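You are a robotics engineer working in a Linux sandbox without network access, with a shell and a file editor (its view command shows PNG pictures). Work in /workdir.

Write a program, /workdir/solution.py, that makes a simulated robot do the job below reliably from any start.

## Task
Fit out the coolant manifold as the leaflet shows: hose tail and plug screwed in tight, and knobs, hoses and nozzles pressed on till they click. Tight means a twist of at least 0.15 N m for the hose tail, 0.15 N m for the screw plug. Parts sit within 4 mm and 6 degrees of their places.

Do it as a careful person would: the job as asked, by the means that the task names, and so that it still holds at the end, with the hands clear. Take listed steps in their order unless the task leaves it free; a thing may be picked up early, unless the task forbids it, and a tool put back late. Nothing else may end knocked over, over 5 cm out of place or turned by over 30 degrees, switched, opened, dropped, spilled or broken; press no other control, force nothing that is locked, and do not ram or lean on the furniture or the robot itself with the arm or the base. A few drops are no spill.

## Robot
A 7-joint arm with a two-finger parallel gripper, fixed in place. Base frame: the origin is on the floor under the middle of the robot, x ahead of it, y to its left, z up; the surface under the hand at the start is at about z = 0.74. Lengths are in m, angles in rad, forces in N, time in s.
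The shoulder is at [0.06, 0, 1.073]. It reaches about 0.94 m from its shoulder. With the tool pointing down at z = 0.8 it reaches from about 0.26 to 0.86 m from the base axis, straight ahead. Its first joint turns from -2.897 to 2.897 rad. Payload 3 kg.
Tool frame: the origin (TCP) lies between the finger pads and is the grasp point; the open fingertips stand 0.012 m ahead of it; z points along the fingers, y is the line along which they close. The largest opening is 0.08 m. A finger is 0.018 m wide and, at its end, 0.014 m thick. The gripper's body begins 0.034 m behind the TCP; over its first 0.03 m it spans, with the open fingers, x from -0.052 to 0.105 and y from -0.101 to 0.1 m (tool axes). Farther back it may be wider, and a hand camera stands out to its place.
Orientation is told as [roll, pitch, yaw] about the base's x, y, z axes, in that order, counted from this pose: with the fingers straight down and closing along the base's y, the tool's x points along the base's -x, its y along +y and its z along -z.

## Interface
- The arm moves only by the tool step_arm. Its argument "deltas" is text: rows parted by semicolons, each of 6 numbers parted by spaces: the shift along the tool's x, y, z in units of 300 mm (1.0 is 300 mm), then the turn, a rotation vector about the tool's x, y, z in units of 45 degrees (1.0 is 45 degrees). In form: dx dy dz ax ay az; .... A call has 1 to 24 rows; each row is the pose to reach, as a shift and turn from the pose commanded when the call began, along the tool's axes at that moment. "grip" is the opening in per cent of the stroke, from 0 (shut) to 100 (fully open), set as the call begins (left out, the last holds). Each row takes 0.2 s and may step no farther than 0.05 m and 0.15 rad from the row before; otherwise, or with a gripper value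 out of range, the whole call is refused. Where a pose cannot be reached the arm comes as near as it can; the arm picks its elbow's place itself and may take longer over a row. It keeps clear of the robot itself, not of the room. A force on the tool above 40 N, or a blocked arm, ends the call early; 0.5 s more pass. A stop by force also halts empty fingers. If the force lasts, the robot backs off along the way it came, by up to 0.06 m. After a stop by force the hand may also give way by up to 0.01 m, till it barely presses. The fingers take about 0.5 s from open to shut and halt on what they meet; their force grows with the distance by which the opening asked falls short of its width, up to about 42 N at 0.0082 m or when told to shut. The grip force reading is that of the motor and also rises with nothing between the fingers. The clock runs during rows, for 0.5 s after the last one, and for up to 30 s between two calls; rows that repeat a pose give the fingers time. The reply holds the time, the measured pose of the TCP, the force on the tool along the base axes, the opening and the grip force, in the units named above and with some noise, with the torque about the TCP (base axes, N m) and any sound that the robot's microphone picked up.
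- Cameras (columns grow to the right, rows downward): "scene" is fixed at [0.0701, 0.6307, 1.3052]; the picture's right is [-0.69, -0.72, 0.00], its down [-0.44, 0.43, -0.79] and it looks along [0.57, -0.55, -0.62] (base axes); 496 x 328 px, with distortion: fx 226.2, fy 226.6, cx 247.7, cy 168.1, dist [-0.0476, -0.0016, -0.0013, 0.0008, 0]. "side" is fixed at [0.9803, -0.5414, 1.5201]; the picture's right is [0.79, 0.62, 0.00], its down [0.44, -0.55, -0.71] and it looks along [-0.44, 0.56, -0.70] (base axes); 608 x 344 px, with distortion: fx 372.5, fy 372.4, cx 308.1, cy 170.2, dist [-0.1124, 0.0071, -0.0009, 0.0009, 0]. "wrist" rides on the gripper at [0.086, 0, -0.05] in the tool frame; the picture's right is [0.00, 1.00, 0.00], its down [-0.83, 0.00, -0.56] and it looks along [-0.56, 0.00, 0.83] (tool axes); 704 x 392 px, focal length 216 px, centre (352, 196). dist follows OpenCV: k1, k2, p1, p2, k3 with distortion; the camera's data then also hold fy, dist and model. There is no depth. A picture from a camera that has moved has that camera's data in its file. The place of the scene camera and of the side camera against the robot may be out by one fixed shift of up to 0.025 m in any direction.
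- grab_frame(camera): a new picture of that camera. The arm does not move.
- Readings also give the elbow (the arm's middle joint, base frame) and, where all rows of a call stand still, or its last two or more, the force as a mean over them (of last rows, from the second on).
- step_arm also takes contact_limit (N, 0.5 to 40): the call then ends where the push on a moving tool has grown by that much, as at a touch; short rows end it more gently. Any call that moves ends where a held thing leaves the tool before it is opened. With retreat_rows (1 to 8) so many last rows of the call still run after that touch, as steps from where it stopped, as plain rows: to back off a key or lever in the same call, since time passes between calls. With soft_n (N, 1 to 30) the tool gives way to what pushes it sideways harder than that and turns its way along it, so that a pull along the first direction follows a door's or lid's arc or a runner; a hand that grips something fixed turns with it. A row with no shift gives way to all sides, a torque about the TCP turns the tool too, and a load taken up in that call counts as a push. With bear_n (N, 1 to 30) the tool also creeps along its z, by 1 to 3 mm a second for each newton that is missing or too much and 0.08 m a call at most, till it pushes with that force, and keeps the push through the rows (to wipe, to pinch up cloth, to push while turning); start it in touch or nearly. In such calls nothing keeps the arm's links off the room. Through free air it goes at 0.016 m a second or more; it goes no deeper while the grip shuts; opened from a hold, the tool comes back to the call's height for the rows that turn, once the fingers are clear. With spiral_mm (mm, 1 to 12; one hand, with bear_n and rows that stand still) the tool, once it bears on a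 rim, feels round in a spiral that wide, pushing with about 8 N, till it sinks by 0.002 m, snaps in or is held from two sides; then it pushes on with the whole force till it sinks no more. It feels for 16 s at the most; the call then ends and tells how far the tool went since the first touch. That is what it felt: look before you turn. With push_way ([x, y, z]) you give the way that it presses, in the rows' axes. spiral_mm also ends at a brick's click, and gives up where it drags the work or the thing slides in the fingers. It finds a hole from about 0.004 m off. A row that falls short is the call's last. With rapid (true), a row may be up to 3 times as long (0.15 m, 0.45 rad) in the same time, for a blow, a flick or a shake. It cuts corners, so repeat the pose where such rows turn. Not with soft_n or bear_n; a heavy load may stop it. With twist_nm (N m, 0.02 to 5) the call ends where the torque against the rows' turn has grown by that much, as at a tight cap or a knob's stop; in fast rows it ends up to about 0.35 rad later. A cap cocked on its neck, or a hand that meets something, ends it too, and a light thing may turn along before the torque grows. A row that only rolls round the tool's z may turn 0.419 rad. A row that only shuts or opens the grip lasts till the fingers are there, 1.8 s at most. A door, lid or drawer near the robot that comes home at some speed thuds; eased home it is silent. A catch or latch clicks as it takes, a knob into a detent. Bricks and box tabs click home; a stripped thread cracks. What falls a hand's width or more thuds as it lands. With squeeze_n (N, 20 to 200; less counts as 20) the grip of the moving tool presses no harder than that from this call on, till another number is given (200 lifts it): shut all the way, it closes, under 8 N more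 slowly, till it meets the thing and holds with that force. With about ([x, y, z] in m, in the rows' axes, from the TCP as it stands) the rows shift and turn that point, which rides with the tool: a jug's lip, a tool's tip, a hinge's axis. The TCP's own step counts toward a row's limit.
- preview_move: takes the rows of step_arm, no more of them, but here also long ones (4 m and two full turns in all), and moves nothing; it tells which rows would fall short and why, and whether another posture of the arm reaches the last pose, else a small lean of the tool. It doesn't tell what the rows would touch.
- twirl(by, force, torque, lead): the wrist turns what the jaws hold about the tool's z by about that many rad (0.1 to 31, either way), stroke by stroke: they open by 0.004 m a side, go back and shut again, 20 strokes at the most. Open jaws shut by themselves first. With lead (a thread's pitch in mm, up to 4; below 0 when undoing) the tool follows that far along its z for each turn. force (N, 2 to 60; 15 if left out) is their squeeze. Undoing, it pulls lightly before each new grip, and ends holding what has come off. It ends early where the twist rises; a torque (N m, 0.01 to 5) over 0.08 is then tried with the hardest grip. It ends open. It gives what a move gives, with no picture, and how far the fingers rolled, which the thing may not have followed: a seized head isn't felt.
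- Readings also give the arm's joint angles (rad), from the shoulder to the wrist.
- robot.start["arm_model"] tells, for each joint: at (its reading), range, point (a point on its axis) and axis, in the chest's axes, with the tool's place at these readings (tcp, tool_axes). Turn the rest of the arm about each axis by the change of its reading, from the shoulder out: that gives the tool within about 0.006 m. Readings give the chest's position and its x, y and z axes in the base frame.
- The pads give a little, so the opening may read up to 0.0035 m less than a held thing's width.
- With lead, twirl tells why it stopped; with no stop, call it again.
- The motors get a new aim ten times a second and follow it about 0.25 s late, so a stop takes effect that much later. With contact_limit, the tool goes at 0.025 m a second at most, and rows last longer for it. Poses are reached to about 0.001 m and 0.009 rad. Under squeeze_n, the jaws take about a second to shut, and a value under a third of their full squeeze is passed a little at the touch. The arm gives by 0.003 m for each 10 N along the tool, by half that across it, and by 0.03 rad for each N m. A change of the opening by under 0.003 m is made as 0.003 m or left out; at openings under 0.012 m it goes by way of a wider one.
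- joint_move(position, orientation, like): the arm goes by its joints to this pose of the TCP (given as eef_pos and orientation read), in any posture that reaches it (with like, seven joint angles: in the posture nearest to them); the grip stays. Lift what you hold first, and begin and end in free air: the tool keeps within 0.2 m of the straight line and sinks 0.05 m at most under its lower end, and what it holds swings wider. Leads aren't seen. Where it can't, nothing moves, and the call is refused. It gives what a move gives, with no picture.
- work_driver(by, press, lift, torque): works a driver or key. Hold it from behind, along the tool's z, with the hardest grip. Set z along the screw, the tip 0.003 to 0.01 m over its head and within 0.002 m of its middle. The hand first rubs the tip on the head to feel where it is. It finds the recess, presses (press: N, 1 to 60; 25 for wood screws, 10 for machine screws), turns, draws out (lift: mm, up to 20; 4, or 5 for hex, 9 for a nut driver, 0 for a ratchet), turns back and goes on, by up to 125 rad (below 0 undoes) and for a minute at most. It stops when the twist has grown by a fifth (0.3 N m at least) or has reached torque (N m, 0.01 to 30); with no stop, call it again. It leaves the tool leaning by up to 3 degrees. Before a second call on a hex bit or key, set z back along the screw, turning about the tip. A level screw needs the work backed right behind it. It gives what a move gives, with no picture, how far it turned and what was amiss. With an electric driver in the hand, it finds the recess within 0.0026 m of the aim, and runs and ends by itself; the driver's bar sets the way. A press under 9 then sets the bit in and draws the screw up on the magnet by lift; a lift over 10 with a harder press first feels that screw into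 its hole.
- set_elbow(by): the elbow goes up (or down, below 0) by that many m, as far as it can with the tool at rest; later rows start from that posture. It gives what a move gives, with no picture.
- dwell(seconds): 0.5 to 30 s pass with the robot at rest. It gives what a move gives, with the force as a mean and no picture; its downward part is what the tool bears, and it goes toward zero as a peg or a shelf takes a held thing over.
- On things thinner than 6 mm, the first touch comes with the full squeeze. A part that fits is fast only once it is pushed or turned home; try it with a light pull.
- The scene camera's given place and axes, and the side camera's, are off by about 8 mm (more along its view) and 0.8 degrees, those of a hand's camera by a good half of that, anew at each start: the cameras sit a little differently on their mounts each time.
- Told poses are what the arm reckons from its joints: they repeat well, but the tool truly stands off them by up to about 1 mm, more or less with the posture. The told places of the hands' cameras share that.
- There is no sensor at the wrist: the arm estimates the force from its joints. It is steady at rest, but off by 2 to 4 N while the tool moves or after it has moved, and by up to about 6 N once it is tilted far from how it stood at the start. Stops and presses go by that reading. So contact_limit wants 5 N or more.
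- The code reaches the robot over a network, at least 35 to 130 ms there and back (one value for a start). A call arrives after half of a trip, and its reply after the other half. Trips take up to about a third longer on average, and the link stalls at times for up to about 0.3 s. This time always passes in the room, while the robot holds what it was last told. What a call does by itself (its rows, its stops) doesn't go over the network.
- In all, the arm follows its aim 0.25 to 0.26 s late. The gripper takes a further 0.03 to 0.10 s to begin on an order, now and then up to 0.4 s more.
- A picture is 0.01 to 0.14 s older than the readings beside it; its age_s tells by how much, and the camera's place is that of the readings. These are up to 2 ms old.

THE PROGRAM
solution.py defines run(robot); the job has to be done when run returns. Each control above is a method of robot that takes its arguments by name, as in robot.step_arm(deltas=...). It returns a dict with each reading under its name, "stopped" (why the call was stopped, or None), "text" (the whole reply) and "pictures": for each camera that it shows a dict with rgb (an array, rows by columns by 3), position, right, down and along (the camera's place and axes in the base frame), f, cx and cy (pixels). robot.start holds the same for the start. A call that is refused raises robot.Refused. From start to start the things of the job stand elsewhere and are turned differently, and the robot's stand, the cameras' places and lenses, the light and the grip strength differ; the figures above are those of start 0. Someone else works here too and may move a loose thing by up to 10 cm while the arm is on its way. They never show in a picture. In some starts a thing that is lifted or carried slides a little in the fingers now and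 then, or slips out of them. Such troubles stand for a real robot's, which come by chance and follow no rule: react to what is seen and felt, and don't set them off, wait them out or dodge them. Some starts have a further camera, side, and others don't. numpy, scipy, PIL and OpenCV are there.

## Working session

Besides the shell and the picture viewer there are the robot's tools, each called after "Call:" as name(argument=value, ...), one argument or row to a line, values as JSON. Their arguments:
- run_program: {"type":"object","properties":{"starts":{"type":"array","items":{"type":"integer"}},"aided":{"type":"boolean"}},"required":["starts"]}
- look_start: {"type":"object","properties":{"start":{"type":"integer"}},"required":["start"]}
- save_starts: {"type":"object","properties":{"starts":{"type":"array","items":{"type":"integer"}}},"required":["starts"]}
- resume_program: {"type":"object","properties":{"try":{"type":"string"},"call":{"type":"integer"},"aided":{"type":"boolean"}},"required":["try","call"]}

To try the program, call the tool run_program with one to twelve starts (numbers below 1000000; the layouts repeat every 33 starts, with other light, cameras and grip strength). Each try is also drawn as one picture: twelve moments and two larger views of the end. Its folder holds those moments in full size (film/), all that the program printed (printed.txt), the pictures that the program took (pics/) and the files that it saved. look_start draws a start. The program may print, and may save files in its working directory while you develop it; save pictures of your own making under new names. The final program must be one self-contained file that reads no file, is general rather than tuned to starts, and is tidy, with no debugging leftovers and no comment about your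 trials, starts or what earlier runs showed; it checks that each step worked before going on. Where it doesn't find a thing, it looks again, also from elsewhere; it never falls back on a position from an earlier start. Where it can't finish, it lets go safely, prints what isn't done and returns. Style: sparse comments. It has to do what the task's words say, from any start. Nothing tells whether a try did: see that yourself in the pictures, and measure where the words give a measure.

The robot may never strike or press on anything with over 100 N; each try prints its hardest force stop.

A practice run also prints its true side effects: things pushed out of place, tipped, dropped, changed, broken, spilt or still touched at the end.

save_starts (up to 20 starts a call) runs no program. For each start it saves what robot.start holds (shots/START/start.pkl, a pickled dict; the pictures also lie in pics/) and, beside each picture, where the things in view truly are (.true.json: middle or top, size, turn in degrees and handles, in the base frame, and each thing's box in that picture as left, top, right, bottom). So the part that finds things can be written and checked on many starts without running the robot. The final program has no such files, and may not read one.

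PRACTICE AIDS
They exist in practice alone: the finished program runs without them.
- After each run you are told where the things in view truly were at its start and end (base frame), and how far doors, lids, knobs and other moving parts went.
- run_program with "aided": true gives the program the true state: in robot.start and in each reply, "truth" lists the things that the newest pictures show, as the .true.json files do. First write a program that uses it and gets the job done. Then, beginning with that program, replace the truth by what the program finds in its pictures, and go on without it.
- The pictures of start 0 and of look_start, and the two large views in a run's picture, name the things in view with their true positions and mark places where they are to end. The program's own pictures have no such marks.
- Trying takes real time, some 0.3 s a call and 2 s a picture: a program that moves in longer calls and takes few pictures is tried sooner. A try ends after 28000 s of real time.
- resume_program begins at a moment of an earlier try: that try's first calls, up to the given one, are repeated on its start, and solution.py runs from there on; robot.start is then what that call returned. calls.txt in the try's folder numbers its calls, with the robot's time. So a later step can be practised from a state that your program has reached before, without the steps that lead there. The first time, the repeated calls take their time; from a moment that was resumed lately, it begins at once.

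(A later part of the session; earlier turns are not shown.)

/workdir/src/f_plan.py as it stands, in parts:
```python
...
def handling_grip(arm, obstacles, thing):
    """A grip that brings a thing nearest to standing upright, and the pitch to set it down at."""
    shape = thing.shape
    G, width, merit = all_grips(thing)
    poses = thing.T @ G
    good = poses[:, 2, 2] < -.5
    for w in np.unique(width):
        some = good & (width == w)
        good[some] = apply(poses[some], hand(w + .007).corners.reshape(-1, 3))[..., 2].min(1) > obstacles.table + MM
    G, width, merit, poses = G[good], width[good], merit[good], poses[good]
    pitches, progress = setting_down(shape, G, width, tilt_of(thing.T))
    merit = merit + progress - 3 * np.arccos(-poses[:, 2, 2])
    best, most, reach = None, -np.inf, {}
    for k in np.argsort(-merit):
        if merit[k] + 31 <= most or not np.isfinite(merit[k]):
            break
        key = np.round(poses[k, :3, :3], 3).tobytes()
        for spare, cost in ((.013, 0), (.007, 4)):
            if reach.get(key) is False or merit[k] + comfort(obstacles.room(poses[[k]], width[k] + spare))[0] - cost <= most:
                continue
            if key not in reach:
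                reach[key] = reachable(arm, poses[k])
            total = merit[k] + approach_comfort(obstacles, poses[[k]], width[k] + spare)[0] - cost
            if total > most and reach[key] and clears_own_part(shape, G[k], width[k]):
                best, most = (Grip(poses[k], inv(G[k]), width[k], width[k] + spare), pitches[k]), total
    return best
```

```bash
cd /workdir && cat src/g_job.py dev/hook.py dev/x_full.py dev/build.py dev/core.py
```

```text
# ---------------------------------------------------------------- the job

class Job:
    def __init__(self, robot):
        self.robot, self.arm, self.eye = robot, Arm(robot), Eye(robot.start)
        self.bench = None
        self.thing = self.grip = None
        self.todo = list(STEPS)
        self.stale = False

    # ---- getting about

    def look(self):
        picture = self.robot.grab_frame(camera='wrist')['pictures']['wrist']
        return View(self.eye, picture, self.arm.T[:3, 3], self.arm.gap)

    def route(self, goal, obstacles, margin):
        """Legs up, across and down to goal that keep the margin, or None."""
        arm, bench = self.arm, self.bench
        q = arm.posture(goal)
        if q is None:
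            return None
        load = apply(self.grip.held, self.thing.shape.skin) if self.grip else None
        start, yaws = arm.T, (arm.yaw, unwound(goal, q))
        lowest = min(start[2, 3], goal[2, 3])
        for level, back in product(np.arange(lowest, bench.table + .42, .025), (None, .0, .08, .16)):
            a, b = (shifted(T, Z * max(level - T[2, 3], 0)) for T in (start, goal))
            stops = [(a, yaws[0]), (b, yaws[1])]
            if back is not None:
                if level < bench.table + .12:
                    continue
                for k, (T, yaw) in enumerate(list(stops)):
                    inward = T[:3, 3] - back * bench.frame[:3, 0]
                    inward[:2] *= np.clip(norm(inward[:2]), .42, .72) / norm(inward[:2])
                    stops.insert(1 + k, (pose(inward, facing(yaw)), yaw))
            across = np.concatenate([leg(p, r, u, v) for (p, u), (r, v) in zip(stops, stops[1:])])
            checked = np.concatenate([[a]] + [leg(p, r, u, v, .012) for (p, u), (r, v) in zip(stops, stops[1:])])
            if obstacles.clearance(checked, arm.gap, load) < margin:
                continue
            legs = [leg(start, a, yaws[0], yaws[0]), across, leg(b, goal, yaws[1], yaws[1])]
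            if arm.can_follow(np.concatenate(legs)):
                return [part for part, length in zip(legs, (a[2, 3] - start[2, 3], 1, b[2, 3] - goal[2, 3])) if length > MM]
        return None

    def go(self, goal):
        obstacles = self.bench.obstacles(without=self.thing if self.grip else None)
        legs = self.route(goal, obstacles, .014) or self.route(goal, obstacles, .005)
        for poses in legs or ():
            self.arm.follow(poses)
        return bool(legs)

    def travel(self, goal):
        if not self.go(goal):
            raise Trouble('there is no free way')

    def viewpoints(self, target, height, count, thing=None):
        """Poses from which the camera sees target from well different sides."""
        obstacles, others = self.bench.obstacles(), self.bench.obstacles(without=thing)
        ahead = heading(self.bench.frame[:3, 0])
        options = []
        for yaw, pitch, rise in product(np.arange(-100, 181, 20) * DEG, np.array([-24, -12, 0, 14]) * DEG, (0, .03, .07)):
            R = facing(ahead + yaw, pitch)
            for back in (0, .05, .1):
                T = pose(target - (height + rise) * R[:, 2] - back * target / norm(target[:2]) * (1, 1, 0), R)
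                options.append((T, abs(yaw) / 25 + abs(pitch) / 3 + 3 * rise + 3 * back))
        chosen, sides = [], []
        while options and len(chosen) < count:
            rays = np.array([apply(T, CAMERA[:3, 3])[0] - target for T, _ in options])
            rays /= norm(rays)[:, None]
            spread = np.arccos(np.clip(rays @ np.array(sides).T, -1, 1)).min(1) if sides else np.zeros(len(rays))
            for k in np.argsort([cost for _, cost in options] - np.minimum(spread, .9)):
                T = options[k][0]
                options[k] = None
                q = apply(inv(T @ CAMERA), target)[0]
                if (abs(q[0]) < q[2] and -.6 * q[2] < q[1] < .2 * q[2] and obstacles.clearance(T[None], FULL_GAP) > .018
                        and not others.blocks_sight(apply(T, CAMERA[:3, 3])[0], target) and self.arm.posture(T) is not None):
                    chosen.append(T)
                    sides.append(rays[k])
                    break
            options = [option for option in options if option]
        return sorted(chosen, key=lambda T: abs(unwound(T, self.arm.posture(T)) - self.arm.yaw))

    def views_from(self, poses):
        views = []
        if self.arm.gap < FULL_GAP - .005:
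            self.arm.grip(FULL_GAP)
        for T in poses:
            if self.go(T):
                views.append(self.look())
        return views

    # ---- finding things

    def find_manifold(self):
        start = self.robot.start
        table = .74
        view = View(self.eye, start['pictures']['wrist'], start['eef_pos'], start['finger_gap'])
        height = max(self.arm.T[2, 3], table + .3)
        for azimuth in np.array([0, 25, 50, 75, -25, -50, -75, 0]) * DEG:
            frame = spot_manifold(view, table)
            if frame is not None:
                return frame, view
            there = pose(turn(Z * azimuth) @ (.42, 0, height), facing(azimuth))
            self.arm.move(pose(self.arm.T[:3, 3] * (1, 1, 0) + height * Z, self.arm.T[:3, :3]), grip=100)
            self.arm.move(there)
            view = self.look()
        raise Trouble('the manifold was not found')

    def place_leaflet(self, views):
        rim = np.array([self.bench.at(.16, y) for y in np.linspace(-.25, .25, 11)])
        views = sorted(views, key=lambda view: -view.sees(rim).sum())[:6]
        leaflet, score = spot_leaflet(views, self.bench.frame)
        if score > .3:
            self.bench.leaflet = leaflet

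    def calibrate(self, views, reaches):
        """Fits the manifold's pose and the camera's mount together."""
        bench = self.bench
        views = [view for view in views if norm(view.camera[:3, 3] - bench.frame[:3, 3]) < .42]
        spread = [.01, .01, .01, 1e-5, 1e-5, .03]
        bench.frame = fit(FITTING_GROUPS, bench.frame, views, reaches, spread, eye=self.eye)
        bench.frame = fit(MANIFOLD_GROUPS, bench.frame, views, (2, 2, 2), spread, eye=self.eye)
        return share(agreement(FITTING_GROUPS, bench.frame, views))

    def survey_views(self, shift):
        spots = [(-.17, y, 1) for y in (-.3, 0, .3)] + [(.05, y, 2) for y in (.42, .21, 0, -.22, -.44)]
        views = []
        for x, y, count in spots:
            target = self.bench.at(x + shift, y + 2 * shift, .02)
            views += self.views_from(self.viewpoints(target, .2 + shift / 2, count))
        return views

    def survey(self, views=None):
        """Finds all parts that are still loose, from more sides if need be."""
        bench = self.bench
        wanted = [shape for shape, _, _ in self.todo]
        views = views or self.survey_views(0)
        for shift in (.05, -.05, None):
            self.place_leaflet(views)
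            loose = bench.find(wanted, views)
            bench.things = [thing for thing in bench.things if thing.seated] + loose
            if len(loose) == len(wanted) or shift is None:
                break
            views = views[-13:] + self.survey_views(shift)

    def set_up(self):
        arm = self.arm
        frame, view = self.find_manifold()
        self.bench = bench = Bench(frame)
        ahead = heading(frame[:3, 0])
        views = [view]
        arm.move(pose(arm.T[:3, 3] * (1, 1, 0) + max(arm.T[2, 3], bench.table + .28) * Z, arm.T[:3, :3]), grip=100)
        for side in (1, -1):
            arm.move(pose(bench.at(-.1, .1 * side, .25), facing(ahead - .3 * side)))
            views.append(self.look())
        self.calibrate(views, (12, 10, 8, 6, 4, 3))
        self.place_leaflet(views)
        views += self.survey_views(0)
        self.calibrate(views, (8, 6, 4, 3, 2))
        self.survey(views)
        close = []
        for y, height in ((.06, .075), (-.06, .075), (0, .1)):
            close += self.views_from(self.viewpoints(bench.at(0, y, .04), height, 3))
        if self.calibrate(close + views, (6, 4, 3, 2, 2)) < .5:
            raise Trouble('the manifold does not show clearly')
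        self.place_leaflet(views)
        for thing in bench.things:
            thing.T = bench.refine(thing.shape, thing.T, bench.best_views(thing.middle, views))[0]

    def confirm(self, view):
        if self.bench.lost(view):
            self.stale = True
            raise Trouble('something has been moved')

    def inspect(self, thing):
        """Two near views of a thing."""
        height = .075 + thing.skin[:, 2].max() - thing.middle[2]
        views = self.views_from(self.viewpoints(thing.middle, height, 2, thing))
        if len(views) < 2:
            views += self.views_from(self.viewpoints(thing.middle, height + .06, 3, thing))
        if len(views) < 2:
            raise Trouble(f'the {thing.shape.name} cannot be looked at')
        return views

    def locate(self, thing):
        """Measures where a loose thing is now; gives the views used."""
        views = self.inspect(thing)
        found, _ = self.bench.identify([thing.shape], [thing.middle], heading(thing.T[:3, 2]), views,
                                       known=[(thing.shape, thing.T)])
        if found:
            thing.T = found.T
        for view in views:
            self.confirm(view)
        if not found:
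            self.stale = True
            raise Trouble(f'the {thing.shape.name} is not where it was')
        return views

    # ---- handling

    def pick(self, thing, grip, views):
        arm, shape = self.arm, thing.shape
        tips = apply(grip.T, hand(grip.opening).corners[:FINGER_BOXES].reshape(-1, 3))[:, 2].min()
        arm.grip(grip.opening)
        self.travel(shifted(grip.T, Z * (thing.skin[:, 2].max() + .018 - tips)))
        view = self.look()
        self.confirm(view)
        T, counts = self.bench.refine(shape, thing.T, views + [view])
        shift = (apply(T, shape.middle)[0] - thing.middle) * (1, 1, 0)
        if norm(shift) > .003 or counts[-1, 0] < .35 * counts[-1, 1]:
            raise Trouble(f'the {shape.name} has shifted')
        goal = shifted(grip.T, shift)
        arm.settle(shifted(goal, Z * (arm.T[2, 3] - goal[2, 3])))
        arm.move(shifted(goal, .003 * Z), step=.005, contact_limit=9)
        arm.move(goal)
        arm.settle(goal)
        arm.grip(0)
        self.thing, self.grip = thing, grip
        grip.held = pose((inv(arm.T) @ goal)[:3, 3] * (1, 0, 1)) @ grip.held
        self.check_grip()
        arm.move(shifted(arm.T, .03 * Z), step=.01)
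        self.look_in_hand()

    def holding(self):
        return self.grip is not None and max(.002, self.grip.width - .0075) < self.arm.gap < self.grip.width + .004

    def check_grip(self):
        if not self.holding():
            raise Trouble(f'the {self.thing.shape.name} is not in the hand')

    def look_in_hand(self):
        """Measures how the held thing sits between the fingers."""
        self.check_grip()
        shape, view = self.thing.shape, self.look()
        pivot = inv(self.grip.held)[:3, 3]
        spread = [.0015, .0004, .002, .012, .12, .012]
        best, most = None, 0
        for tilt, slide in ((0, 0), (7, 0), (-7, 0), (0, 5), (18, 0), (-18, 0), (0, 10), (35, 0), (-35, 0)):
            T = shifted(view.tool @ pose(R=turn(Y * tilt * DEG)) @ self.grip.held, -slide * MM * Z)
            T = fit(group(shape), T, [view], (8, 6, 4, 3, 2, 2), spread, None, view.tool[:3, :3], pivot)
            score = share(agreement(group(shape), T, [view]))
            if score > most + .04:
                best, most = T, score
            if most > .8:
                break
        if most < .4:
            raise Trouble(f'the {shape.name} does not show in the hand')
        self.grip.held = inv(view.tool) @ best

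    def feel_down(self, goal, point, limit, step=1.2 * MM, zero=None):
        """Lowers the hand toward goal till it pushes with limit or a part clicks; keeps the push straight."""
        arm = self.arm
        target, clicks = apply(goal, point)[0], arm.clicks
        if zero is None:
            arm.nudge(-.5 * MM * Z)
            zero = arm.force
        for _ in range(60):
            load, error = arm.force - zero, target - apply(arm.T, point)[0]
            if load[2] > limit or arm.clicks > clicks or arm.stopped or error[2] > 2.5 * MM:
                break
            sideways = norm(load[:2])
            shift = .3 * MM * load[:2] * max(1 - 1.2 / (sideways + 1e-9), 0) + .5 * error[:2] * (sideways < 2.5)
            rotation = turn_of(goal[:3, :3] @ arm.T[:3, :3].T)
            arm.nudge(np.r_[shift, -step * (1 + .4 * (load[2] > 4))], .5 * rotation * (norm(rotation) > .008))
        return zero

    def ease(self, zero):
        """Takes the load off the tool."""
        for _ in range(4):
            load = self.arm.force - zero
            if norm(load) < 2:
                break
            radial = self.arm.T[:3, 3] * (1, 1, 0) / norm(self.arm.T[:2, 3])
            self.arm.nudge(MM * (.35 * load + .1 * load[2] * Z + .15 * (load[2] * radial + load @ radial * Z)))

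    def let_go(self):
        """Opens the fingers and lifts them off the thing."""
        arm, thing = self.arm, self.thing
        thing.T = arm.T @ self.grip.held
        opening, self.grip = arm.gap + .009, None
        arm.grip(opening)
        self.rise_from(thing)

    def rise_from(self, thing):
        arm = self.arm
        tips = apply(arm.T, hand(arm.gap).corners[:FINGER_BOXES].reshape(-1, 3))[:, 2].min()
        arm.move(shifted(arm.T, Z * max(thing.skin[:, 2].max() + .02 - tips, .02)), step=.01)

    def put_down(self, pitch):
        """Sets the held thing on a free patch of the table, turned so that it is easy to take again."""
        arm, bench, shape = self.arm, self.bench, self.thing.shape
        obstacles = bench.obstacles(without=self.thing)

        def touching(spot, yaw):
            R = facing(heading(spot) + yaw, pitch)
            T = pose(R=R) @ self.grip.held
            foot = spot - apply(T, shape.middle)[0] * (1, 1, 0) - Z * apply(T, shape.hull)[:, 2].min()
            return pose(foot, R)

        spots = [bench.at(x, y) for x in (-.15, -.19, -.23) for y in np.arange(-.2, .21, .05)]
        spots.sort(key=lambda spot: abs(norm(spot[:2]) - .53) + .1 * norm(spot - arm.T[:3, 3])
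                   - 3 * min(obstacles.tree.query(spot)[0], .12))
        top_ahead = (facing(0, pitch) @ self.grip.held[:3, 2])[0] > -.5
        yaws = np.array([90, 75, -90, -75, 0] if top_ahead else [-90, -75, -60, 90, 0]) * DEG
        for spot, yaw in ((spot, yaw) for yaw in yaws for spot in spots[:8]):
            goal = touching(spot, yaw)
            if (obstacles.room(goal[None], arm.gap + .009)[0, 1] > .02 and reachable(arm, goal)
                    and obstacles.clearance(shifted(goal, .03 * Z)[None], arm.gap) > .02
                    and self.go(shifted(goal, .025 * Z))):
                break
        else:
            raise Trouble('there is no free place on the table')
        self.look_in_hand()
        pitches, merit = setting_down(shape, inv(self.grip.held)[None], np.array([self.grip.width]), np.pi)
        if np.isfinite(merit[0]):
            pitch = pitches[0]
        goal = touching(spot, yaw)
        lift = max(bench.table + .5 * MM - apply(goal, hand(arm.gap + .009).corners.reshape(-1, 3))[:, 2].min(), 0)
        arm.move(shifted(goal, .02 * Z))
        arm.move(shifted(goal, Z * (lift + .003)), step=.006)
        self.ease(self.feel_down(goal, np.zeros(3), 3, .8 * MM))
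        self.let_go()

    # ---- fitting

    def bring_over(self, seat):
        """Holds the thing just over its seat; gives the hand's pose with the thing home, and its foot."""
        arm, shape = self.arm, self.thing.shape
        self.travel(shifted(seat @ inv(self.grip.held), Z * (shape.entry + .02)))
        planned = self.grip.held
        self.look_in_hand()
        goal, foot = seat @ inv(self.grip.held), self.grip.held[:3, 3]
        room = self.bench.obstacles(without=self.thing).room(np.array([goal, shifted(goal, Z * shape.entry)]), arm.gap + .008)
        askew = norm(turn_of((planned @ inv(self.grip.held))[:3, :3]))
        if askew > 10 * DEG or norm(planned[:3, 3] - foot) > .004 + askew * shape.hold or (room < NEEDED_ROOM - 1.5 * MM).any():
            raise Trouble(f'the {shape.name} has slid in the fingers')
        arm.move(shifted(goal, Z * (shape.entry + .012)), step=.01)
        arm.settle(shifted(goal, Z * (shape.entry + .012)), foot)
        arm.move(shifted(goal, Z * (shape.entry + .002)), step=.005)
        return goal, foot

    def feel_round(self, zero):
        self.ease(zero)
        self.arm.nudge(bear_n=9, spiral_mm=4, push_way=list(-Z @ self.arm.T[:3, :3]))

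    def screw_in(self, seat):
        arm, shape = self.arm, self.thing.shape
        goal, foot = self.bring_over(seat)
        zero = self.feel_down(goal, foot, 3.5, .8 * MM)
        self.feel_round(zero)
        self.thing.T = arm.T @ self.grip.held
        self.grip = None
        tight = False
        for _ in range(4):
            reply = arm.read(self.robot.twirl(by=10, force=20, torque=.3, lead=1.25))
            tight = 'twist' in str(reply['stopped'])
            if tight:
                break
        self.rise_from(self.thing)
        return tight

    def press_on(self, seat):
        arm, shape = self.arm, self.thing.shape
        goal, foot = self.bring_over(seat)
        clicks = arm.clicks
        zero = self.feel_down(goal, foot, 9)
        if arm.clicks == clicks and apply(arm.T, foot)[0, 2] - seat[2, 3] > shape.entry - 3 * MM:
            self.feel_round(zero)
        if arm.clicks == clicks:
            self.feel_down(goal, foot, 36, zero=zero)
        self.ease(zero)
        self.let_go()
        return arm.clicks > clicks

    def sits_at(self, thing, seat):
        shape = thing.shape
        thing.T = seat @ pose(R=turn(Z * heading((inv(seat) @ thing.T)[:3, 0]) * (not shape.keyed)))
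        views = self.inspect(thing)
        if shape is TAIL:
            thing.T = max(thing.T @ SPINS[:4], key=lambda T: sum(view.cover(shape, T) for view in views))
        thing.T, counts = self.bench.refine(shape, thing.T, views, (8, 6, 4, 3, 2, 2), level=False)
        off = inv(seat) @ thing.T
        return (share(counts) > .5 and norm(apply(off, shape.middle) - shape.middle)[0] < .003 and off[2, 3] < .002
                and tilt_of(off) < 5 * DEG and (not shape.keyed or abs(heading(off[:3, 0])) < 4 * DEG))

    def seat_of(self, foot, under):
        seat = self.bench.frame @ pose(np.multiply(foot, MM))
        if under:
            hose = next(thing for thing in self.bench.things if thing.shape is under)
            seat[:3, 3] = apply(hose.T, (under.height - under.entry) * Z)[0]
        return seat

    def attempt(self, shape, seat):
        """One handling of a part; true once it is fitted."""
        bench = self.bench
        loose = [thing for thing in bench.things if thing.shape is shape and not thing.seated]
        if not loose:
            self.stale = True
            raise Trouble(f'the {shape.name} was not found')
        thing = min(loose, key=lambda thing: norm(thing.middle - seat[:3, 3]))
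        views = self.locate(thing)
        obstacles = bench.obstacles(without=thing)
        plan = fitting_grip(self.arm, obstacles, thing, seat)
        if plan is None:
            plan = handling_grip(self.arm, obstacles, thing)
            if plan is None:
                raise Trouble(f'the {shape.name} cannot be gripped where it is')
            self.pick(thing, plan[0], views)
            self.put_down(plan[1])
            return False
        self.pick(thing, plan[0], views)
        fast = self.screw_in(plan[1]) if shape.screw else self.press_on(plan[1])
        thing.seated = self.sits_at(thing, seat) and fast
        return thing.seated

    def recover(self):
        """Gets the hand empty and clear after trouble."""
        arm = self.arm
        if self.holding():
            arm.move(shifted(arm.T, .02 * Z), step=.01)
            self.look_in_hand()
            pitches, _ = setting_down(self.thing.shape, inv(self.grip.held)[None], np.array([self.grip.width]), np.pi)
            self.put_down(pitches[0])
            return
        if self.grip:
            self.grip, self.stale = None, True
            self.bench.things.remove(self.thing)
        arm.grip(max(arm.gap, .04))
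        arm.move(shifted(arm.T, .04 * Z), step=.01)

    def work(self):
        self.set_up()
        while self.todo:
            shape, foot, under = self.todo[0]
            trouble = False
            for _ in range(12):
                try:
                    if trouble:
                        self.recover()
                        trouble = False
                    if self.stale:
                        self.survey()
                        self.stale = False
                    if self.attempt(shape, self.seat_of(foot, under)):
                        break
                except Trouble as error:
                    print(error)
                    trouble = True
            else:
                return
            self.todo.pop(0)
            print(f'{shape.name} fitted')


# ================= DEV HOOK =================
import pickle, time, json, traceback
np.set_printoptions(suppress=True, precision=4, linewidth=200)
LOG = dict(n=0, calls=0, truth={}, t0=time.time())
def dbg(*a): print('[%d]' % LOG['calls'], *a, flush=True)
class Spy:
    def __init__(s, robot): s._r = robot; s.start = robot.start; s.Refused = robot.Refused
    def __getattr__(s, name):
        f = getattr(s._r, name)
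        def g(**kw):
            o = f(**kw); LOG['calls'] += 1
            if name == 'grab_frame': LOG['last'] = o
            if o.get('heard') or o.get('stopped'): dbg('   ~', name, 't', o.get('time_s'), o.get('heard'), str(o.get('stopped'))[:150])
            return o
        return g
_look = Job.look
def look(self):
    v = _look(self); o = LOG['last']; p = dict(o['pictures']['wrist']); p.pop('rgb')
    st = dict(pic=p, position=self.arm.T[:3, 3].copy(), gap=self.arm.gap, truth=o.get('truth'), call=LOG['calls'], mount=self.eye.mount, gain=self.eye.gain,
              png=cv2.imencode('.png', o['pictures']['wrist']['rgb'])[1], q=self.arm.q)
    if self.bench: st.update(frame=self.bench.frame, leaflet=self.bench.leaflet, things=[(t.shape.name, t.T, t.seated) for t in self.bench.things])
    if self.grip: st.update(held=self.grip.held, name=self.thing.shape.name)
    pickle.dump(st, open('v%03d.pkl' % LOG['n'], 'wb')); v.n = LOG['n']; LOG['n'] += 1; v.truth = o.get('truth')
    if o.get('truth'):
        names = {t['name'] for t in o['truth']}
        for n in names: LOG['truth'][n] = [t for t in o['truth'] if t['name'] == n] + ([t for t in LOG['truth'].get(n, [])][:3] if n == 'tap knob' else [])
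    return v
Job.look = look
TN = {'knob': 'tap knob', 'plug': 'screw plug'}
def versus(shape, T):
    c = apply(T, shape.middle)[0]; L = LOG['truth'].get(TN.get(shape.name, shape.name))
    s = '%s at %s tilt %.1f head %.0f' % (shape.name, c.round(4), tilt_of(T) / DEG, heading(T[:3, 2] if .3 < tilt_of(T) < 2.8 else T[:3, 0]) / DEG)
    if L:
        t = min(L, key=lambda t: norm(c - t['centre']) + .002 * L.index(t)); s += ' | err %s tilt %s yaw %s' % (((c - t['centre']) / MM).round(1), t['tilt'], t['yaw'])
    return s
def wrap_method(cls, name, after=None, before=None):
    f = getattr(cls, name)
    def g(self, *a, **k):
        t = time.process_time()
        if before: before(self, *a, **k)
        r = f(self, *a, **k)
        if after: after(self, r, time.process_time() - t, *a, **k)
        return r
    setattr(cls, name, g)
def eyetxt(e): d = inv(CAMERA) @ e.mount; return 'eye %s %s' % ((d[:3, 3] / MM).round(1), (turn_of(d[:3, :3]) / DEG).round(2))
wrap_method(Job, 'calibrate', lambda s, r, t, *a: dbg('calib %.2f' % r, s.bench.frame[:3, 3], round(heading(s.bench.frame[:3, 0]) / DEG, 2), eyetxt(s.eye), 'cpu %.1f' % t))
def lf(s): L = inv(s.bench.frame) @ s.bench.leaflet; return '%s %.1f' % (L[:2, 3], heading(L[:3, 0]) / DEG)
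wrap_method(Job, 'place_leaflet', lambda s, r, t, *a: dbg('leaflet', lf(s)))
wrap_method(Bench, 'find', lambda s, r, t, shapes, views: dbg('found %d of %d' % (len(r), len(shapes)), 'cpu %.1f' % t, 'views', [getattr(v, 'n', -1) for v in views][-1], 'missing', [x.name for x in shapes if x not in [q.shape for q in r]]))
def setup_done(s, r, t):
    for th in s.bench.things: dbg('  ', versus(th.shape, th.T))
    pickle.dump(dict(mount=s.eye.mount, gain=s.eye.gain, frame=s.bench.frame, leaflet=s.bench.leaflet, things=[(t.shape.name, t.T, t.seated) for t in s.bench.things], model=s.robot.start['arm_model'], calls=LOG['calls'], q=s.arm.q), open('setup.pkl', 'wb'))
    dbg('setup cpu %.0f real %.0f' % (t, time.time() - LOG['t0']))
wrap_method(Job, 'set_up', setup_done)
def posetxt(T): l, y = lean_and_yaw(T); return '%s yaw %.0f pitch %.0f roll %.0f' % (T[:3, 3], y / DEG, np.arcsin(T[2, 0]) / DEG, np.arcsin(T[2, 1]) / DEG)
def heldtxt(h): return 'foot %s axis %s' % ((h[:3, 3] / MM).round(1), (np.arcsin(h[:2, 2]) / DEG).round(1))
wrap_method(Job, 'locate', lambda s, r, t, th: dbg('locate', versus(th.shape, th.T), 'v', [v.n for v in r]))
wrap_method(Job, 'pick', before=lambda s, th, g, v: dbg('pick', posetxt(g.T), 'w %.1f open %.1f' % (g.width / MM, g.opening / MM), heldtxt(g.held), 'q3 %.2f' % s.arm.q[2]))
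def ih(s, r, t):
    T = s.arm.T @ s.grip.held; dbg('  inhand v%d' % (LOG['n'] - 1), heldtxt(s.grip.held), 'gap %.1f' % (s.arm.gap / MM), versus(s.thing.shape, T).split('|')[-1])
wrap_method(Job, 'look_in_hand', ih)
wrap_method(Job, 'put_down', before=lambda s, p: dbg('put_down pitch %.1f' % (p / DEG)))
wrap_method(Job, 'sits_at', lambda s, r, t, th, seat: dbg('sits', r, 'off', ((inv(seat) @ th.T)[:3, 3] / MM).round(1), versus(th.shape, th.T)))
wrap_method(Job, 'feel_round', lambda s, r, t, z: dbg('  spiral', s.arm.T[:3, 3], LOG['reply'].get('the tool went since the first touch')))
_read = Arm.read
def read(s, reply):
    LOG['reply'] = reply; r = _read(s, reply)
    if LOG.get('trace') is not None: LOG['trace'].append((s.T.copy(), s.force.copy()))
    if 'strokes' in reply: dbg('  twirl', posetxt(s.T), 'rolled', reply['fingers rolled'], 'strokes', reply['strokes'], 'T', s.torque)
    return r
Arm.read = read
def fd0(s, *a, **k): LOG['trace'] = []
def fd1(s, zero, t, goal, point, limit, *a, **k):
    tr, LOG['trace'] = LOG['trace'], None
    rows = ['%.1f,%.1f,%.1f:%.0f,%.0f,%.0f' % (*((apply(T, point) - apply(goal, point))[0] / MM), *(F - zero)) for T, F in tr]
    dbg('  feel %g n=%d' % (limit, len(tr)), ' '.join(rows[-LOG.get('show', 3):]))
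wrap_method(Job, 'feel_down', fd1, fd0)
def run(robot):
    LOG['show'] = 30
    try: Job(Spy(robot)).work()
    except Exception: traceback.print_exc(file=__import__('sys').stdout)
    print('real %.0f s, %d calls, %d views' % (time.time() - LOG['t0'], LOG['calls'], LOG['n']))
import glob,sys
s=''.join(open(f).read() for f in sorted(glob.glob('/workdir/src/[a-y]_*.py')))
for f in sys.argv[1:]: s+=open('/workdir/dev/'+f).read()
open('/workdir/solution.py','w').write(s); compile(s,'solution.py','exec'); print(len(s.splitlines()),'lines')
import glob, pickle, json, sys, time
_ns={}
exec(compile(''.join(open(f).read() for f in sorted(glob.glob('/workdir/src/[a-y]_*.py'))),'/workdir/dev/_all.py','exec'),globals())
open('/workdir/dev/_all.py','w').write(''.join(open(f).read() for f in sorted(glob.glob('/workdir/src/[a-y]_*.py'))))
np.set_printoptions(suppress=True,precision=4,linewidth=200)
def true_frame(s):
    T={}
    for f in glob.glob(f'/workdir/shots/{s}/pics/*.true.json'):
        for t in json.load(open(f))['things']: T[t['name']]=t
    f=T['flat nozzle']; R=turn(Z*np.radians(f['yaw']+90)); c=np.array(f['centre'])+R@[.0265,-.3,0]; c[2]=.772
    return pose(c,R)
def sheet(ims,out,W=1800):
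    rows=[];cur=[];w=0
    for im in ims:
        if w+im.shape[1]>W and cur: rows.append(cur);cur=[];w=0
        cur.append(im); w+=im.shape[1]+4
    rows.append(cur); W=max(sum(i.shape[1]+4 for i in r) for r in rows)
    M=np.zeros((sum(max(i.shape[0] for i in r)+4 for r in rows),W,3),np.uint8); y=0
    for r in rows:
        x=0
        for i in r: M[y:y+i.shape[0],x:x+i.shape[1]]=i; x+=i.shape[1]+4
        y+=max(i.shape[0] for i in r)+4
    cv2.imwrite(out,M)
def draw(v,groups,T,sc=3,pad=14,solids=None,gamma=.75,label=''):
    P,g,off,clear=v.measure(groups,T,2,solids)
    if len(P)==0: return np.zeros((10,10,3),np.uint8)
    pts=v.project(P); lo=np.maximum(pts.min(0).astype(int)-pad,0); hi=pts.max(0).astype(int)+pad
    im=(255*np.clip(v.image/255,0,1)**gamma)[lo[1]:hi[1],lo[0]:hi[0],::-1].astype(np.uint8)
    im=cv2.resize(im,None,fx=sc,fy=sc,interpolation=cv2.INTER_CUBIC)
    for p,o,c in zip(pts,off,clear):
        q=((p-lo+.5)*sc-.5).round().astype(int)
        im[max(q[1]-1,0):q[1]+1,max(q[0]-1,0):q[0]+1]=(0,255,0) if c and abs(o)<1.1 else (255,0,255)
    im=im[::-1,::-1].copy(); cv2.putText(im,label,(2,12),0,.4,(0,255,255)); return im
SH={s.name:s for s in (TAIL,PLUG,KNOB,SHORT,MEDIUM,LONG,ROUND,FLAT,BENT)}
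class FakeRobot:
    def __init__(s,n): s.start=pickle.load(open(f'/workdir/shots/{n%33 if n%33<20 else 0}/start.pkl','rb'))
def rundir(r): return r if r.startswith('/') else f'/workdir/runs/{r}'
def loadview(r,i,eye=None):
    d=pickle.load(open(f'{rundir(r)}/v{i:03d}.pkl','rb'))
    if eye is None: eye=Eye.__new__(Eye); eye.mount,eye.gain=d['mount'],d['gain']
    v=View(eye,dict(d['pic'],rgb=cv2.imdecode(d['png'],1)),d['position'],d['gap']); v.d=d; v.n=i; return v
def loadjob(r,i):
    v=loadview(r,i); j=Job(FakeRobot(int(r.split('start')[1].split('_')[0]))); j.eye=v.eye; d=v.d
    j.bench=Bench(d['frame']); j.bench.leaflet=d['leaflet']
    for n,T,s in d['things']:
        t=Thing(SH[n],T); t.seated=s; j.bench.things.append(t)
    j.arm.T,j.arm.q,j.arm.gap=v.tool,d['q'],d['gap']
    return j,v
def lastview(r): return len(glob.glob(rundir(r)+'/v*.pkl'))-1
```

```bash
cd /workdir && sed -i 's/3 \* np.arccos(-poses\[:, 2, 2\])/3 * np.arccos(np.minimum(-poses[:, 2, 2], 1))/' src/f_plan.py && python3 dev/build.py hook.py x_full.py && ls runs
```

```text
1528 lines
002_start1
003_start0
004_start0
005_start0
005_start5
006_start0
007_start0
008_start0
008_start13
008_start14
```

Call:
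run_program(
  starts=[1],
  aided=true,
)

```text
start 1: the program ran to its end; ended at 780 s after 325 calls; force stops 0; side effects: coolant knob is still touched; picture: runs/009_start1/film.png
truly, at the start (base frame, m): hose tail middle [0.821, 0.192, 0.751], turned -72.0 degrees; screw plug middle [0.591, 0.534, 0.749], turned 148.0 degrees; tap knob middle [0.645, 0.36, 0.773], turned -55.0 degrees; tap knob middle [0.681, 0.318, 0.773], turned -48.0 degrees; tap knob middle [0.704, 0.258, 0.773], turned -45.0 degrees; short hose middle [0.333, 0.736, 0.8], turned -45.0 degrees; medium hose middle [0.241, 0.828, 0.82], turned -45.0 degrees; long hose middle [0.287, 0.782, 0.84], turned -45.0 degrees; round nozzle middle [0.28, 0.683, 0.787], turned -45.0 degrees; flat nozzle middle [0.234, 0.729, 0.789], turned -45.0 degrees; bent nozzle middle [0.193, 0.77, 0.786], turned -45.0 degrees
truly, at the end (base frame, m): hose tail middle [0.386, 0.615, 0.789], turned -151.0 degrees; screw plug middle [0.545, 0.457, 0.775], turned -92.0 degrees; tap knob middle [0.412, 0.56, 0.789], turned -56.0 degrees; tap knob middle [0.681, 0.318, 0.773], turned -48.0 degrees; tap knob middle [0.704, 0.258, 0.773], turned -45.0 degrees; short hose middle [0.333, 0.736, 0.8], turned -45.0 degrees; medium hose middle [0.241, 0.828, 0.82], turned -45.0 degrees; long hose middle [0.287, 0.782, 0.84], turned -45.0 degrees; round nozzle middle [0.28, 0.683, 0.787], turned -45.0 degrees; flat nozzle middle [0.234, 0.729, 0.789], turned -45.0 degrees; bent nozzle middle [0.193, 0.77, 0.786], turned -45.0 degrees; leaflet middle [0.661, 0.728, 0.873], turned -57.0 degrees
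ose to the torque asked for
[240]   twirl [0.546  0.4567 0.7878] yaw -18 pitch 1 roll 1 rolled 4.939 strokes 4 T [ 0.06 -0.01 -0.03]
[246] sits True off [ 0.3 -0.5  0.1] plug at [0.5455 0.4571 0.7759] tilt 1.6 head 120 | err [0.5 0.1 0.9] tilt 0 yaw -92.0
plug fitted
[250] locate knob at [0.6458 0.3604 0.7741] tilt 0.0 head -0 | err [0.8 0.4 1.1] tilt 0 yaw -55.0 v [51, 52]
[250] pick [0.6458 0.3604 0.7801] yaw 45 pitch -0 roll 0 w 29.0 open 42.0 foot [-0. -0. 15.] axis [-0. -0.] q3 0.17
[261]    ~ step_arm t 661.1 None stopped in row 5: the held thing left the tool; the commanded pose is now the measured one
the arm was stopped: stopped in row 5: the held thing left the tool; the commanded pose is now the measured one
[284] leaflet [0.1878 0.0178] -11.6
[284] found 9 of 9 cpu 7.9 views 62 missing []
[288] locate knob at [0.6452 0.3603 0.774 ] tilt 0.0 head 0 | err [1.2 0.3 1. ] tilt 0 yaw -56.0 v [63, 64]
[288] pick [0.6452 0.3603 0.78  ] yaw 45 pitch -0 roll -0 w 29.0 open 42.0 foot [-0. -0. 15.] axis [-0. -0.] q3 0.81
[296]   inhand v66 foot [ 0.1 -0.  14.2] axis [-1.9  0. ] gap 28.1  err [0.4 0.2 1.3] tilt 0 yaw -56.0
[300]   inhand v67 foot [ 0.  -0.  14.3] axis [-1.5  0.1] gap 28.1  err [1.1 0.8 1.7] tilt 2 yaw -56.0
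[321]   feel 9 n=15 0.2,-0.6,12.3:0,0,0 0.1,-0.4,11.1:-0,-0,-2 -0.5,-0.2,9.7:-0,-0,-2 0.1,0.3,8.7:-0,-0,-1 0.1,0.3,8.6:-1,-1,2 -0.0,-0.4,5.6:-1,-0,-1 0.1,-0.5,4.6:0,-0,-1 0.0,-0.0,3.4:-2,-3,-1 0.1,-0.3,2.4:-0,-0,-2 0.2,-0.0,2.0:-0,0,-0 0.2,-0.0,2.0:-1,-1,2 -0.0,0.1,1.9:-0,-2,4 -0.1,0.1,1.9:-2,-3,8 -0.0,0.1,1.9:-1,-1,9 -0.0,0.1,1.8:-2,-3,13
[325]    ~ step_arm t 780.0 snap None
Traceback (most recent call last):
  File "solution.py", line 1526, in run
    try: Job(Spy(robot)).work()
         ~~~~~~~~~~~~~~~~~~~~^^
  File "solution.py", line 1436, in work
    if self.attempt(shape, self.seat_of(foot, under)):
       ~~~~~~~~~~~~^^^^^^^^^^^^^^^^^^^^^^^^^^^^^^^^^^
  File "solution.py", line 1404, in attempt
    fast = self.screw_in(plan[1]) if shape.screw else self.press_on(plan[1])
                                                      ~~~~~~~~~~~~~^^^^^^^^^
  File "solution.py", line 1362, in press_on
    self.feel_down(goal, foot, 36, zero=zero)
    ~~~~~~~~~~~~~~^^^^^^^^^^^^^^^^^^^^^^^^^^^
  File "solution.py", line 1488, in g
    if after: after(self, r, time.process_time() - t, *a, **k)
              ~~~~~^^^^^^^^^^^^^^^^^^^^^^^^^^^^^^^^^^^^^^^^^^^
TypeError: fd1() got multiple values for argument 'zero'
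real 446 s, 325 calls, 68 views
```

```bash
cd /workdir && cut -c1-420 runs/009_start1/printed.txt | head -80; sed -n 246,266p runs/009_start1/calls.txt | cut -c1-250
```

```text
[5] calib 0.98 [0.4659 0.5364 0.7756] 45.07 eye [ 9.3 -5.6  1.4] [ 0.14 -0.43  0.12] cpu 0.3
[5] leaflet [0.1867 0.0156] -11.6
[25] calib 0.98 [0.466  0.5366 0.7722] 44.97 eye [ 9.5 -7.1  3.8] [ 0.21 -0.46  0.17] cpu 0.9
[25] leaflet [0.1867 0.0178] -11.6
[25] found 11 of 11 cpu 10.2 views 10 missing []
[43] calib 0.93 [0.466  0.5364 0.7728] 44.97 eye [ 9.6 -7.5  3.2] [ 0.08 -0.48  0.19] cpu 1.8
[43] leaflet [0.1867 0.0178] -11.6
[43]    long hose at [0.2874 0.782  0.8415] tilt 0.0 head 0 | err [ 0.4 -0.   1.5] tilt 0 yaw -45.0
[43]    medium hose at [0.2415 0.8283 0.8213] tilt 0.0 head 0 | err [0.5 0.3 1.3] tilt 0 yaw -45.0
[43]    flat nozzle at [0.2343 0.7293 0.7903] tilt 0.0 head 44 | err [0.3 0.3 1.3] tilt 0 yaw -45.0
[43]    short hose at [0.3336 0.7362 0.8012] tilt 0.0 head 0 | err [0.6 0.2 1.2] tilt 0 yaw -45.0
[43]    bent nozzle at [0.1933 0.7703 0.787 ] tilt 0.0 head 44 | err [0.3 0.3 1. ] tilt 0 yaw -45.0
[43]    round nozzle at [0.2804 0.6835 0.7879] tilt 0.0 head -0 | err [0.4 0.5 0.9] tilt 0 yaw -45.0
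[43]    knob at [0.6456 0.3602 0.7742] tilt 0.0 head -0 | err [0.6 0.2 1.2] tilt 0 yaw -55.0
[43]    knob at [0.7047 0.2585 0.7738] tilt 0.0 head 0 | err [0.7 0.5 0.8] tilt 0 yaw -45.0
[43]    knob at [0.6821 0.3189 0.7737] tilt 0.0 head -0 | err [1.1 0.9 0.7] tilt 0 yaw -48.0
[43]    hose tail at [0.8222 0.1918 0.7523] tilt 103.0 head -142 | err [ 1.2 -0.2  1.3] tilt 102 yaw -72.0
[43]    plug at [0.5923 0.5351 0.7499] tilt 0.0 head 0 | err [1.3 1.1 0.9] tilt 0 yaw 148.0
[43] setup cpu 17 real 60
[47] locate hose tail at [0.8222 0.1915 0.7522] tilt 99.7 head -141 | err [ 1.2 -0.5  1.2] tilt 102 yaw -72.0 v [20, 21]
[47] pick [0.8117 0.1829 0.758 ] yaw 39 pitch -30 roll 0 w 12.0 open 25.0 foot [-30.5   0.   19.6] axis [70. -0.] q3 0.21
[63]   inhand v23 foot [-31.7  -0.   19.8] axis [73. -0.] gap 11.7  err [ 0.8 -0.6  0.7] tilt 102 yaw -74.0
[63] put_down pitch 65.0
[68]   inhand v24 foot [-35.7  -0.1  22.8] axis [71.7 -0. ] gap 11.7  err [ 0.4 -0.1 -4.8] tilt 8 yaw 97.0
[78]   feel 3 n=8 -0.1,0.1,2.9:0,0,0 -0.3,0.3,1.8:-1,0,0 -0.3,0.3,1.8:-1,0,0 -0.4,0.2,0.4:-1,0,2 0.6,-0.5,-0.5:0,1,2 -0.2,0.5,-1.0:0,-0,1 -0.1,0.3,-2.0:-1,-1,0 0.4,0.0,-2.0:-3,1,4
[86] locate hose tail at [0.4402 0.2932 0.7522] tilt 101.1 head -58 | err [1.2 0.2 1.2] tilt 102 yaw 14.0 v [25, 26]
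[86] pick [0.4475 0.2817 0.7576] yaw 122 pitch -31 roll -0 w 12.0 open 25.0 foot [-30.5  -0.   19.6] axis [70.  0.] q3 0.18
[98]   inhand v28 foot [-31.2   0.1  19.3] axis [72.7 -0.1] gap 11.8  err [0.3 1.  0.3] tilt 102 yaw 10.0
[98] put_down pitch 65.0
[100]   inhand v29 foot [-29.9  -0.1  20.9] axis [68.9  0. ] gap 11.8  err [ 0.6  0.1 -0.2] tilt 5 yaw 97.0
[108]   feel 3 n=6 -0.1,0.4,2.1:0,0,0 -0.1,0.4,2.1:-0,-0,0 -0.1,0.6,1.0:1,1,1 -0.3,-0.1,-0.5:-1,1,2 -0.3,-0.1,-0.5:-1,1,2 -0.3,-0.0,-1.0:0,1,6
[116] locate hose tail at [0.437  0.2986 0.7633] tilt 0.0 head 8 | err [1.  0.6 0.3] tilt 0 yaw 98.0 v [30, 31]
[116] pick [0.437  0.2986 0.7608] yaw 8 pitch -0 roll 0 w 28.8 open 41.8 foot [-0.   0.  20.5] axis [-0.  0.] q3 -0.24
[132]   inhand v33 foot [ 0.5  0.2 20. ] axis [-1.5 -0.2] gap 27.9  err [0.9 0.5 0.9] tilt 0 yaw 98.0
[136]   inhand v34 foot [ 0.8  0.1 19.8] axis [-2.2 -0.3] gap 27.9  err [0.8 0.5 1.2] tilt 2 yaw -135.0
[146]   feel 3.5 n=4 0.0,0.2,7.4:0,0,0 0.1,-0.0,6.6:-0,-1,2 -0.1,-0.0,6.6:-0,-0,4 -0.1,-0.0,6.6:0,0,4
[150]    ~ step_arm t 282.4 None stopped in row 4: it sank and bears again, or is held from two sides; the commanded pose is now the measured one
[150]   spiral [0.3865 0.6151 0.7932] [-0.0002, -0.0009, 0.0001]
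[151]   twirl [0.3869 0.6153 0.7916] yaw 102 pitch -3 roll 1 rolled 10.001 strokes 5 T [-0.31  0.37  0.1 ]
[152]   twirl [0.3873 0.6156 0.7893] yaw 69 pitch -2 roll 3 rolled 10.001 strokes 5 T [-0.35  0.17  0.19]
[153]    ~ twirl t 387.3 None the twist at the wrist rose to the torque asked for
[153]   twirl [0.3871 0.6157 0.7883] yaw 18 pitch 1 roll 3 rolled 4.573 strokes 4 T [-0.08 -0.07  0.01]
[159] sits True off [ 0.3 -0.2  0.4] hose tail at [0.3865 0.6157 0.7902] tilt 1.8 head 178 | err [0.5 0.7 1.2] tilt 0 yaw -151.0
hose tail fitted
[165] locate plug at [0.592  0.535  0.7501] tilt 0.0 head 0 | err [1.  1.  1.1] tilt 0 yaw 148.0 v [37, 38]
[165] pick [0.592  0.535  0.7616] yaw 15 pitch 0 roll -0 w 25.8 open 38.8 foot [-0.   0.  20.5] axis [-0.  0.] q3 0.14
[181]   inhand v40 foot [-0.1 -0.  19.7] axis [-1.  0.] gap 24.8  err [1.  0.4 1.2] tilt 0 yaw 148.0
the plug does not show in the hand
[187]   inhand v42 foot [-0.5 -0.  19.9] axis [-0.4  0. ] gap 24.8  err [0.7 0.3 0.9] tilt 1 yaw -106.0
[187] put_down pitch 0.0
[189]   inhand v43 foot [-0.5 -0.1 19.9] axis [-0.6  0. ] gap 24.8  err [0.8 0.7 1. ] tilt 0 yaw -103.0
[197]   feel 3 n=6 -0.0,-0.2,3.2:0,0,0 0.1,0.3,2.0:0,0,0 -0.0,0.2,2.0:-0,-0,0 0.2,0.2,0.6:-0,0,-0 0.1,0.1,-0.3:-1,1,1 0.1,0.2,-0.3:-1,0,3
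[205] locate plug at [0.4378 0.2956 0.7498] tilt 0.0 head 109 | err [0.8 0.6 0.8] tilt 0 yaw -103.0 v [44, 45]
[205] pick [0.4378 0.2956 0.7613] yaw 109 pitch 0 roll -0 w 25.8 open 38.8 foot [-0.   0.  20.5] axis [-0.  0.] q3 0.29
[221]   inhand v47 foot [ 0.2 -0.  20.3] axis [-0.9  0. ] gap 24.8  err [0.4 0.1 0.7] tilt 0 yaw -103.0
[223]   inhand v48 foot [-0.2 -0.1 20.5] axis [-0.7  0. ] gap 24.8  err [0.7 0.9 1. ] tilt 1 yaw -92.0
[235]   feel 3.5 n=6 0.2,0.8,8.1:0,0,0 -0.1,0.7,6.8:0,1,0 -0.1,0.2,5.6:0,2,0 -0.1,0.2,5.6:-1,1,2 -0.1,0.2,5.6:-0,1,3 -0.1,0.3,5.6:-1,0,5
[237]    ~ step_arm t 520.1 None stopped in row 4: it sank and bears again, or is held from two sides; the commanded pose is now the measured one
[237]   spiral [0.5451 0.4569 0.7928] [0.0, -0.0001, -0.0001]
[238]   twirl [0.5454 0.4567 0.7911] yaw 86 pitch -1 roll 0 rolled 10.001 strokes 5 T [-0.04  0.06  0.02]
[239]   twirl [0.545  0.4565 0.7892] yaw 52 pitch -1 roll 1 rolled 10.001 strokes 5 T [0.01 0.35 0.07]
[240]    ~ twirl t 625.6 None the twist at the wrist rose to the torque asked for
[240]   twirl [0.546  0.4567 0.7878] yaw -18 pitch 1 roll 1 rolled 4.939 strokes 4 T [ 0.06 -0.01 -0.03]
[246] sits True off [ 0.3 -0.5  0.1] plug at [0.5455 0.4571 0.7759] tilt 1.6 head 120 | err [0.5 0.1 0.9] tilt 0 yaw -92.0
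plug fitted
[250] locate knob at [0.6458 0.3604 0.7741] tilt 0.0 head -0 | err [0.8 0.4 1.1] tilt 0 yaw -55.0 v [51, 52]
[250] pick [0.6458 0.3604 0.7801] yaw 45 pitch -0 roll 0 w 29.0 open 42.0 foot [-0. -0. 15.] axis [-0. -0.] q3 0.17
[261]    ~ step_arm t 661.1 None stopped in row 5: the held thing left the tool; the commanded pose is now the measured one
the arm was stopped: stopped in row 5: the held thing left the tool; the commanded pose is now the measured one
[284] leaflet [0.1878 0.0178] -11.6
[284] found 9 of 9 cpu 7.9 views 62 missing []
[288] locate knob at [0.6452 0.3603 0.774 ] tilt 0.0 head 0 | err [1.2 0.3 1. ] tilt 0 yaw -56.0 v [63, 64]
[288] pick [0.6452 0.3603 0.78  ] yaw 45 pitch -0 roll -0 w 29.0 open 42.0 foot [-0. -0. 15.] axis [-0. -0.] q3 0.81
[296]   inhand v66 foot [ 0.1 -0.  14.2] axis [-1.9  0. ] gap 28.1  err [0.4 0.2 1.3] tilt 0 yaw -56.0
[300]   inhand v67 foot [ 0.  -0.  14.3] axis [-1.5  0.1] gap 28.1  err [1.1 0.8 1.7] tilt 2 yaw -56.0
[321]   feel 9 n=15 0.2,-0.6,12.3:0,0,0 0.1,-0.4,11.1:-0,-0,-2 -0.5,-0.2,9.7:-0,-0,-2 0.1,0.3,8.7:-0,-0,-1 0.1,0.3,8.6:-1,-1,2 -0.0,-0.4,5.6:-1,-0,-1 0.1,-0.5,4.6:0,-0,-1 0.0,-0.0,3.4:-2,-3,-1 0.1,-0.3,2.4:-0,-0,-2 0.2,-0.0,2.0:-0,0,-0 0.2,-0.0,2.0:-1,-1,2 -0.0,0.1,1.9:-0,-2,4 -0.1,0.1,1.9:-2,-3,8 -0.0,0.1,1.9:-1,-1,9 -0.0,0.1,1.8:-2,-3,13
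[325]    ~ step_arm t 780.0 snap None
Traceback (most recent call last):
  File "solution.py", line 1526, in run
    try: Job(Spy(robot)).work()
246 637.5 s grab_frame
247 639.8 s step_arm
248 639.8 s grab_frame
249 644.6 s step_arm
250 644.7 s grab_frame
251 646.8 s step_arm
252 648.4 s step_arm
253 648.5 s grab_frame
254 649.9 s step_arm
255 651.3 s step_arm
256 652.6 s step_arm
257 654.0 s step_arm
258 656.6 s step_arm
259 657.9 s step_arm
260 659.7 s step_arm
261 661.1 s step_arm
262 662.8 s step_arm
263 665.0 s step_arm
264 666.8 s step_arm
265 669.6 s step_arm
266 669.6 s grab_frame
```

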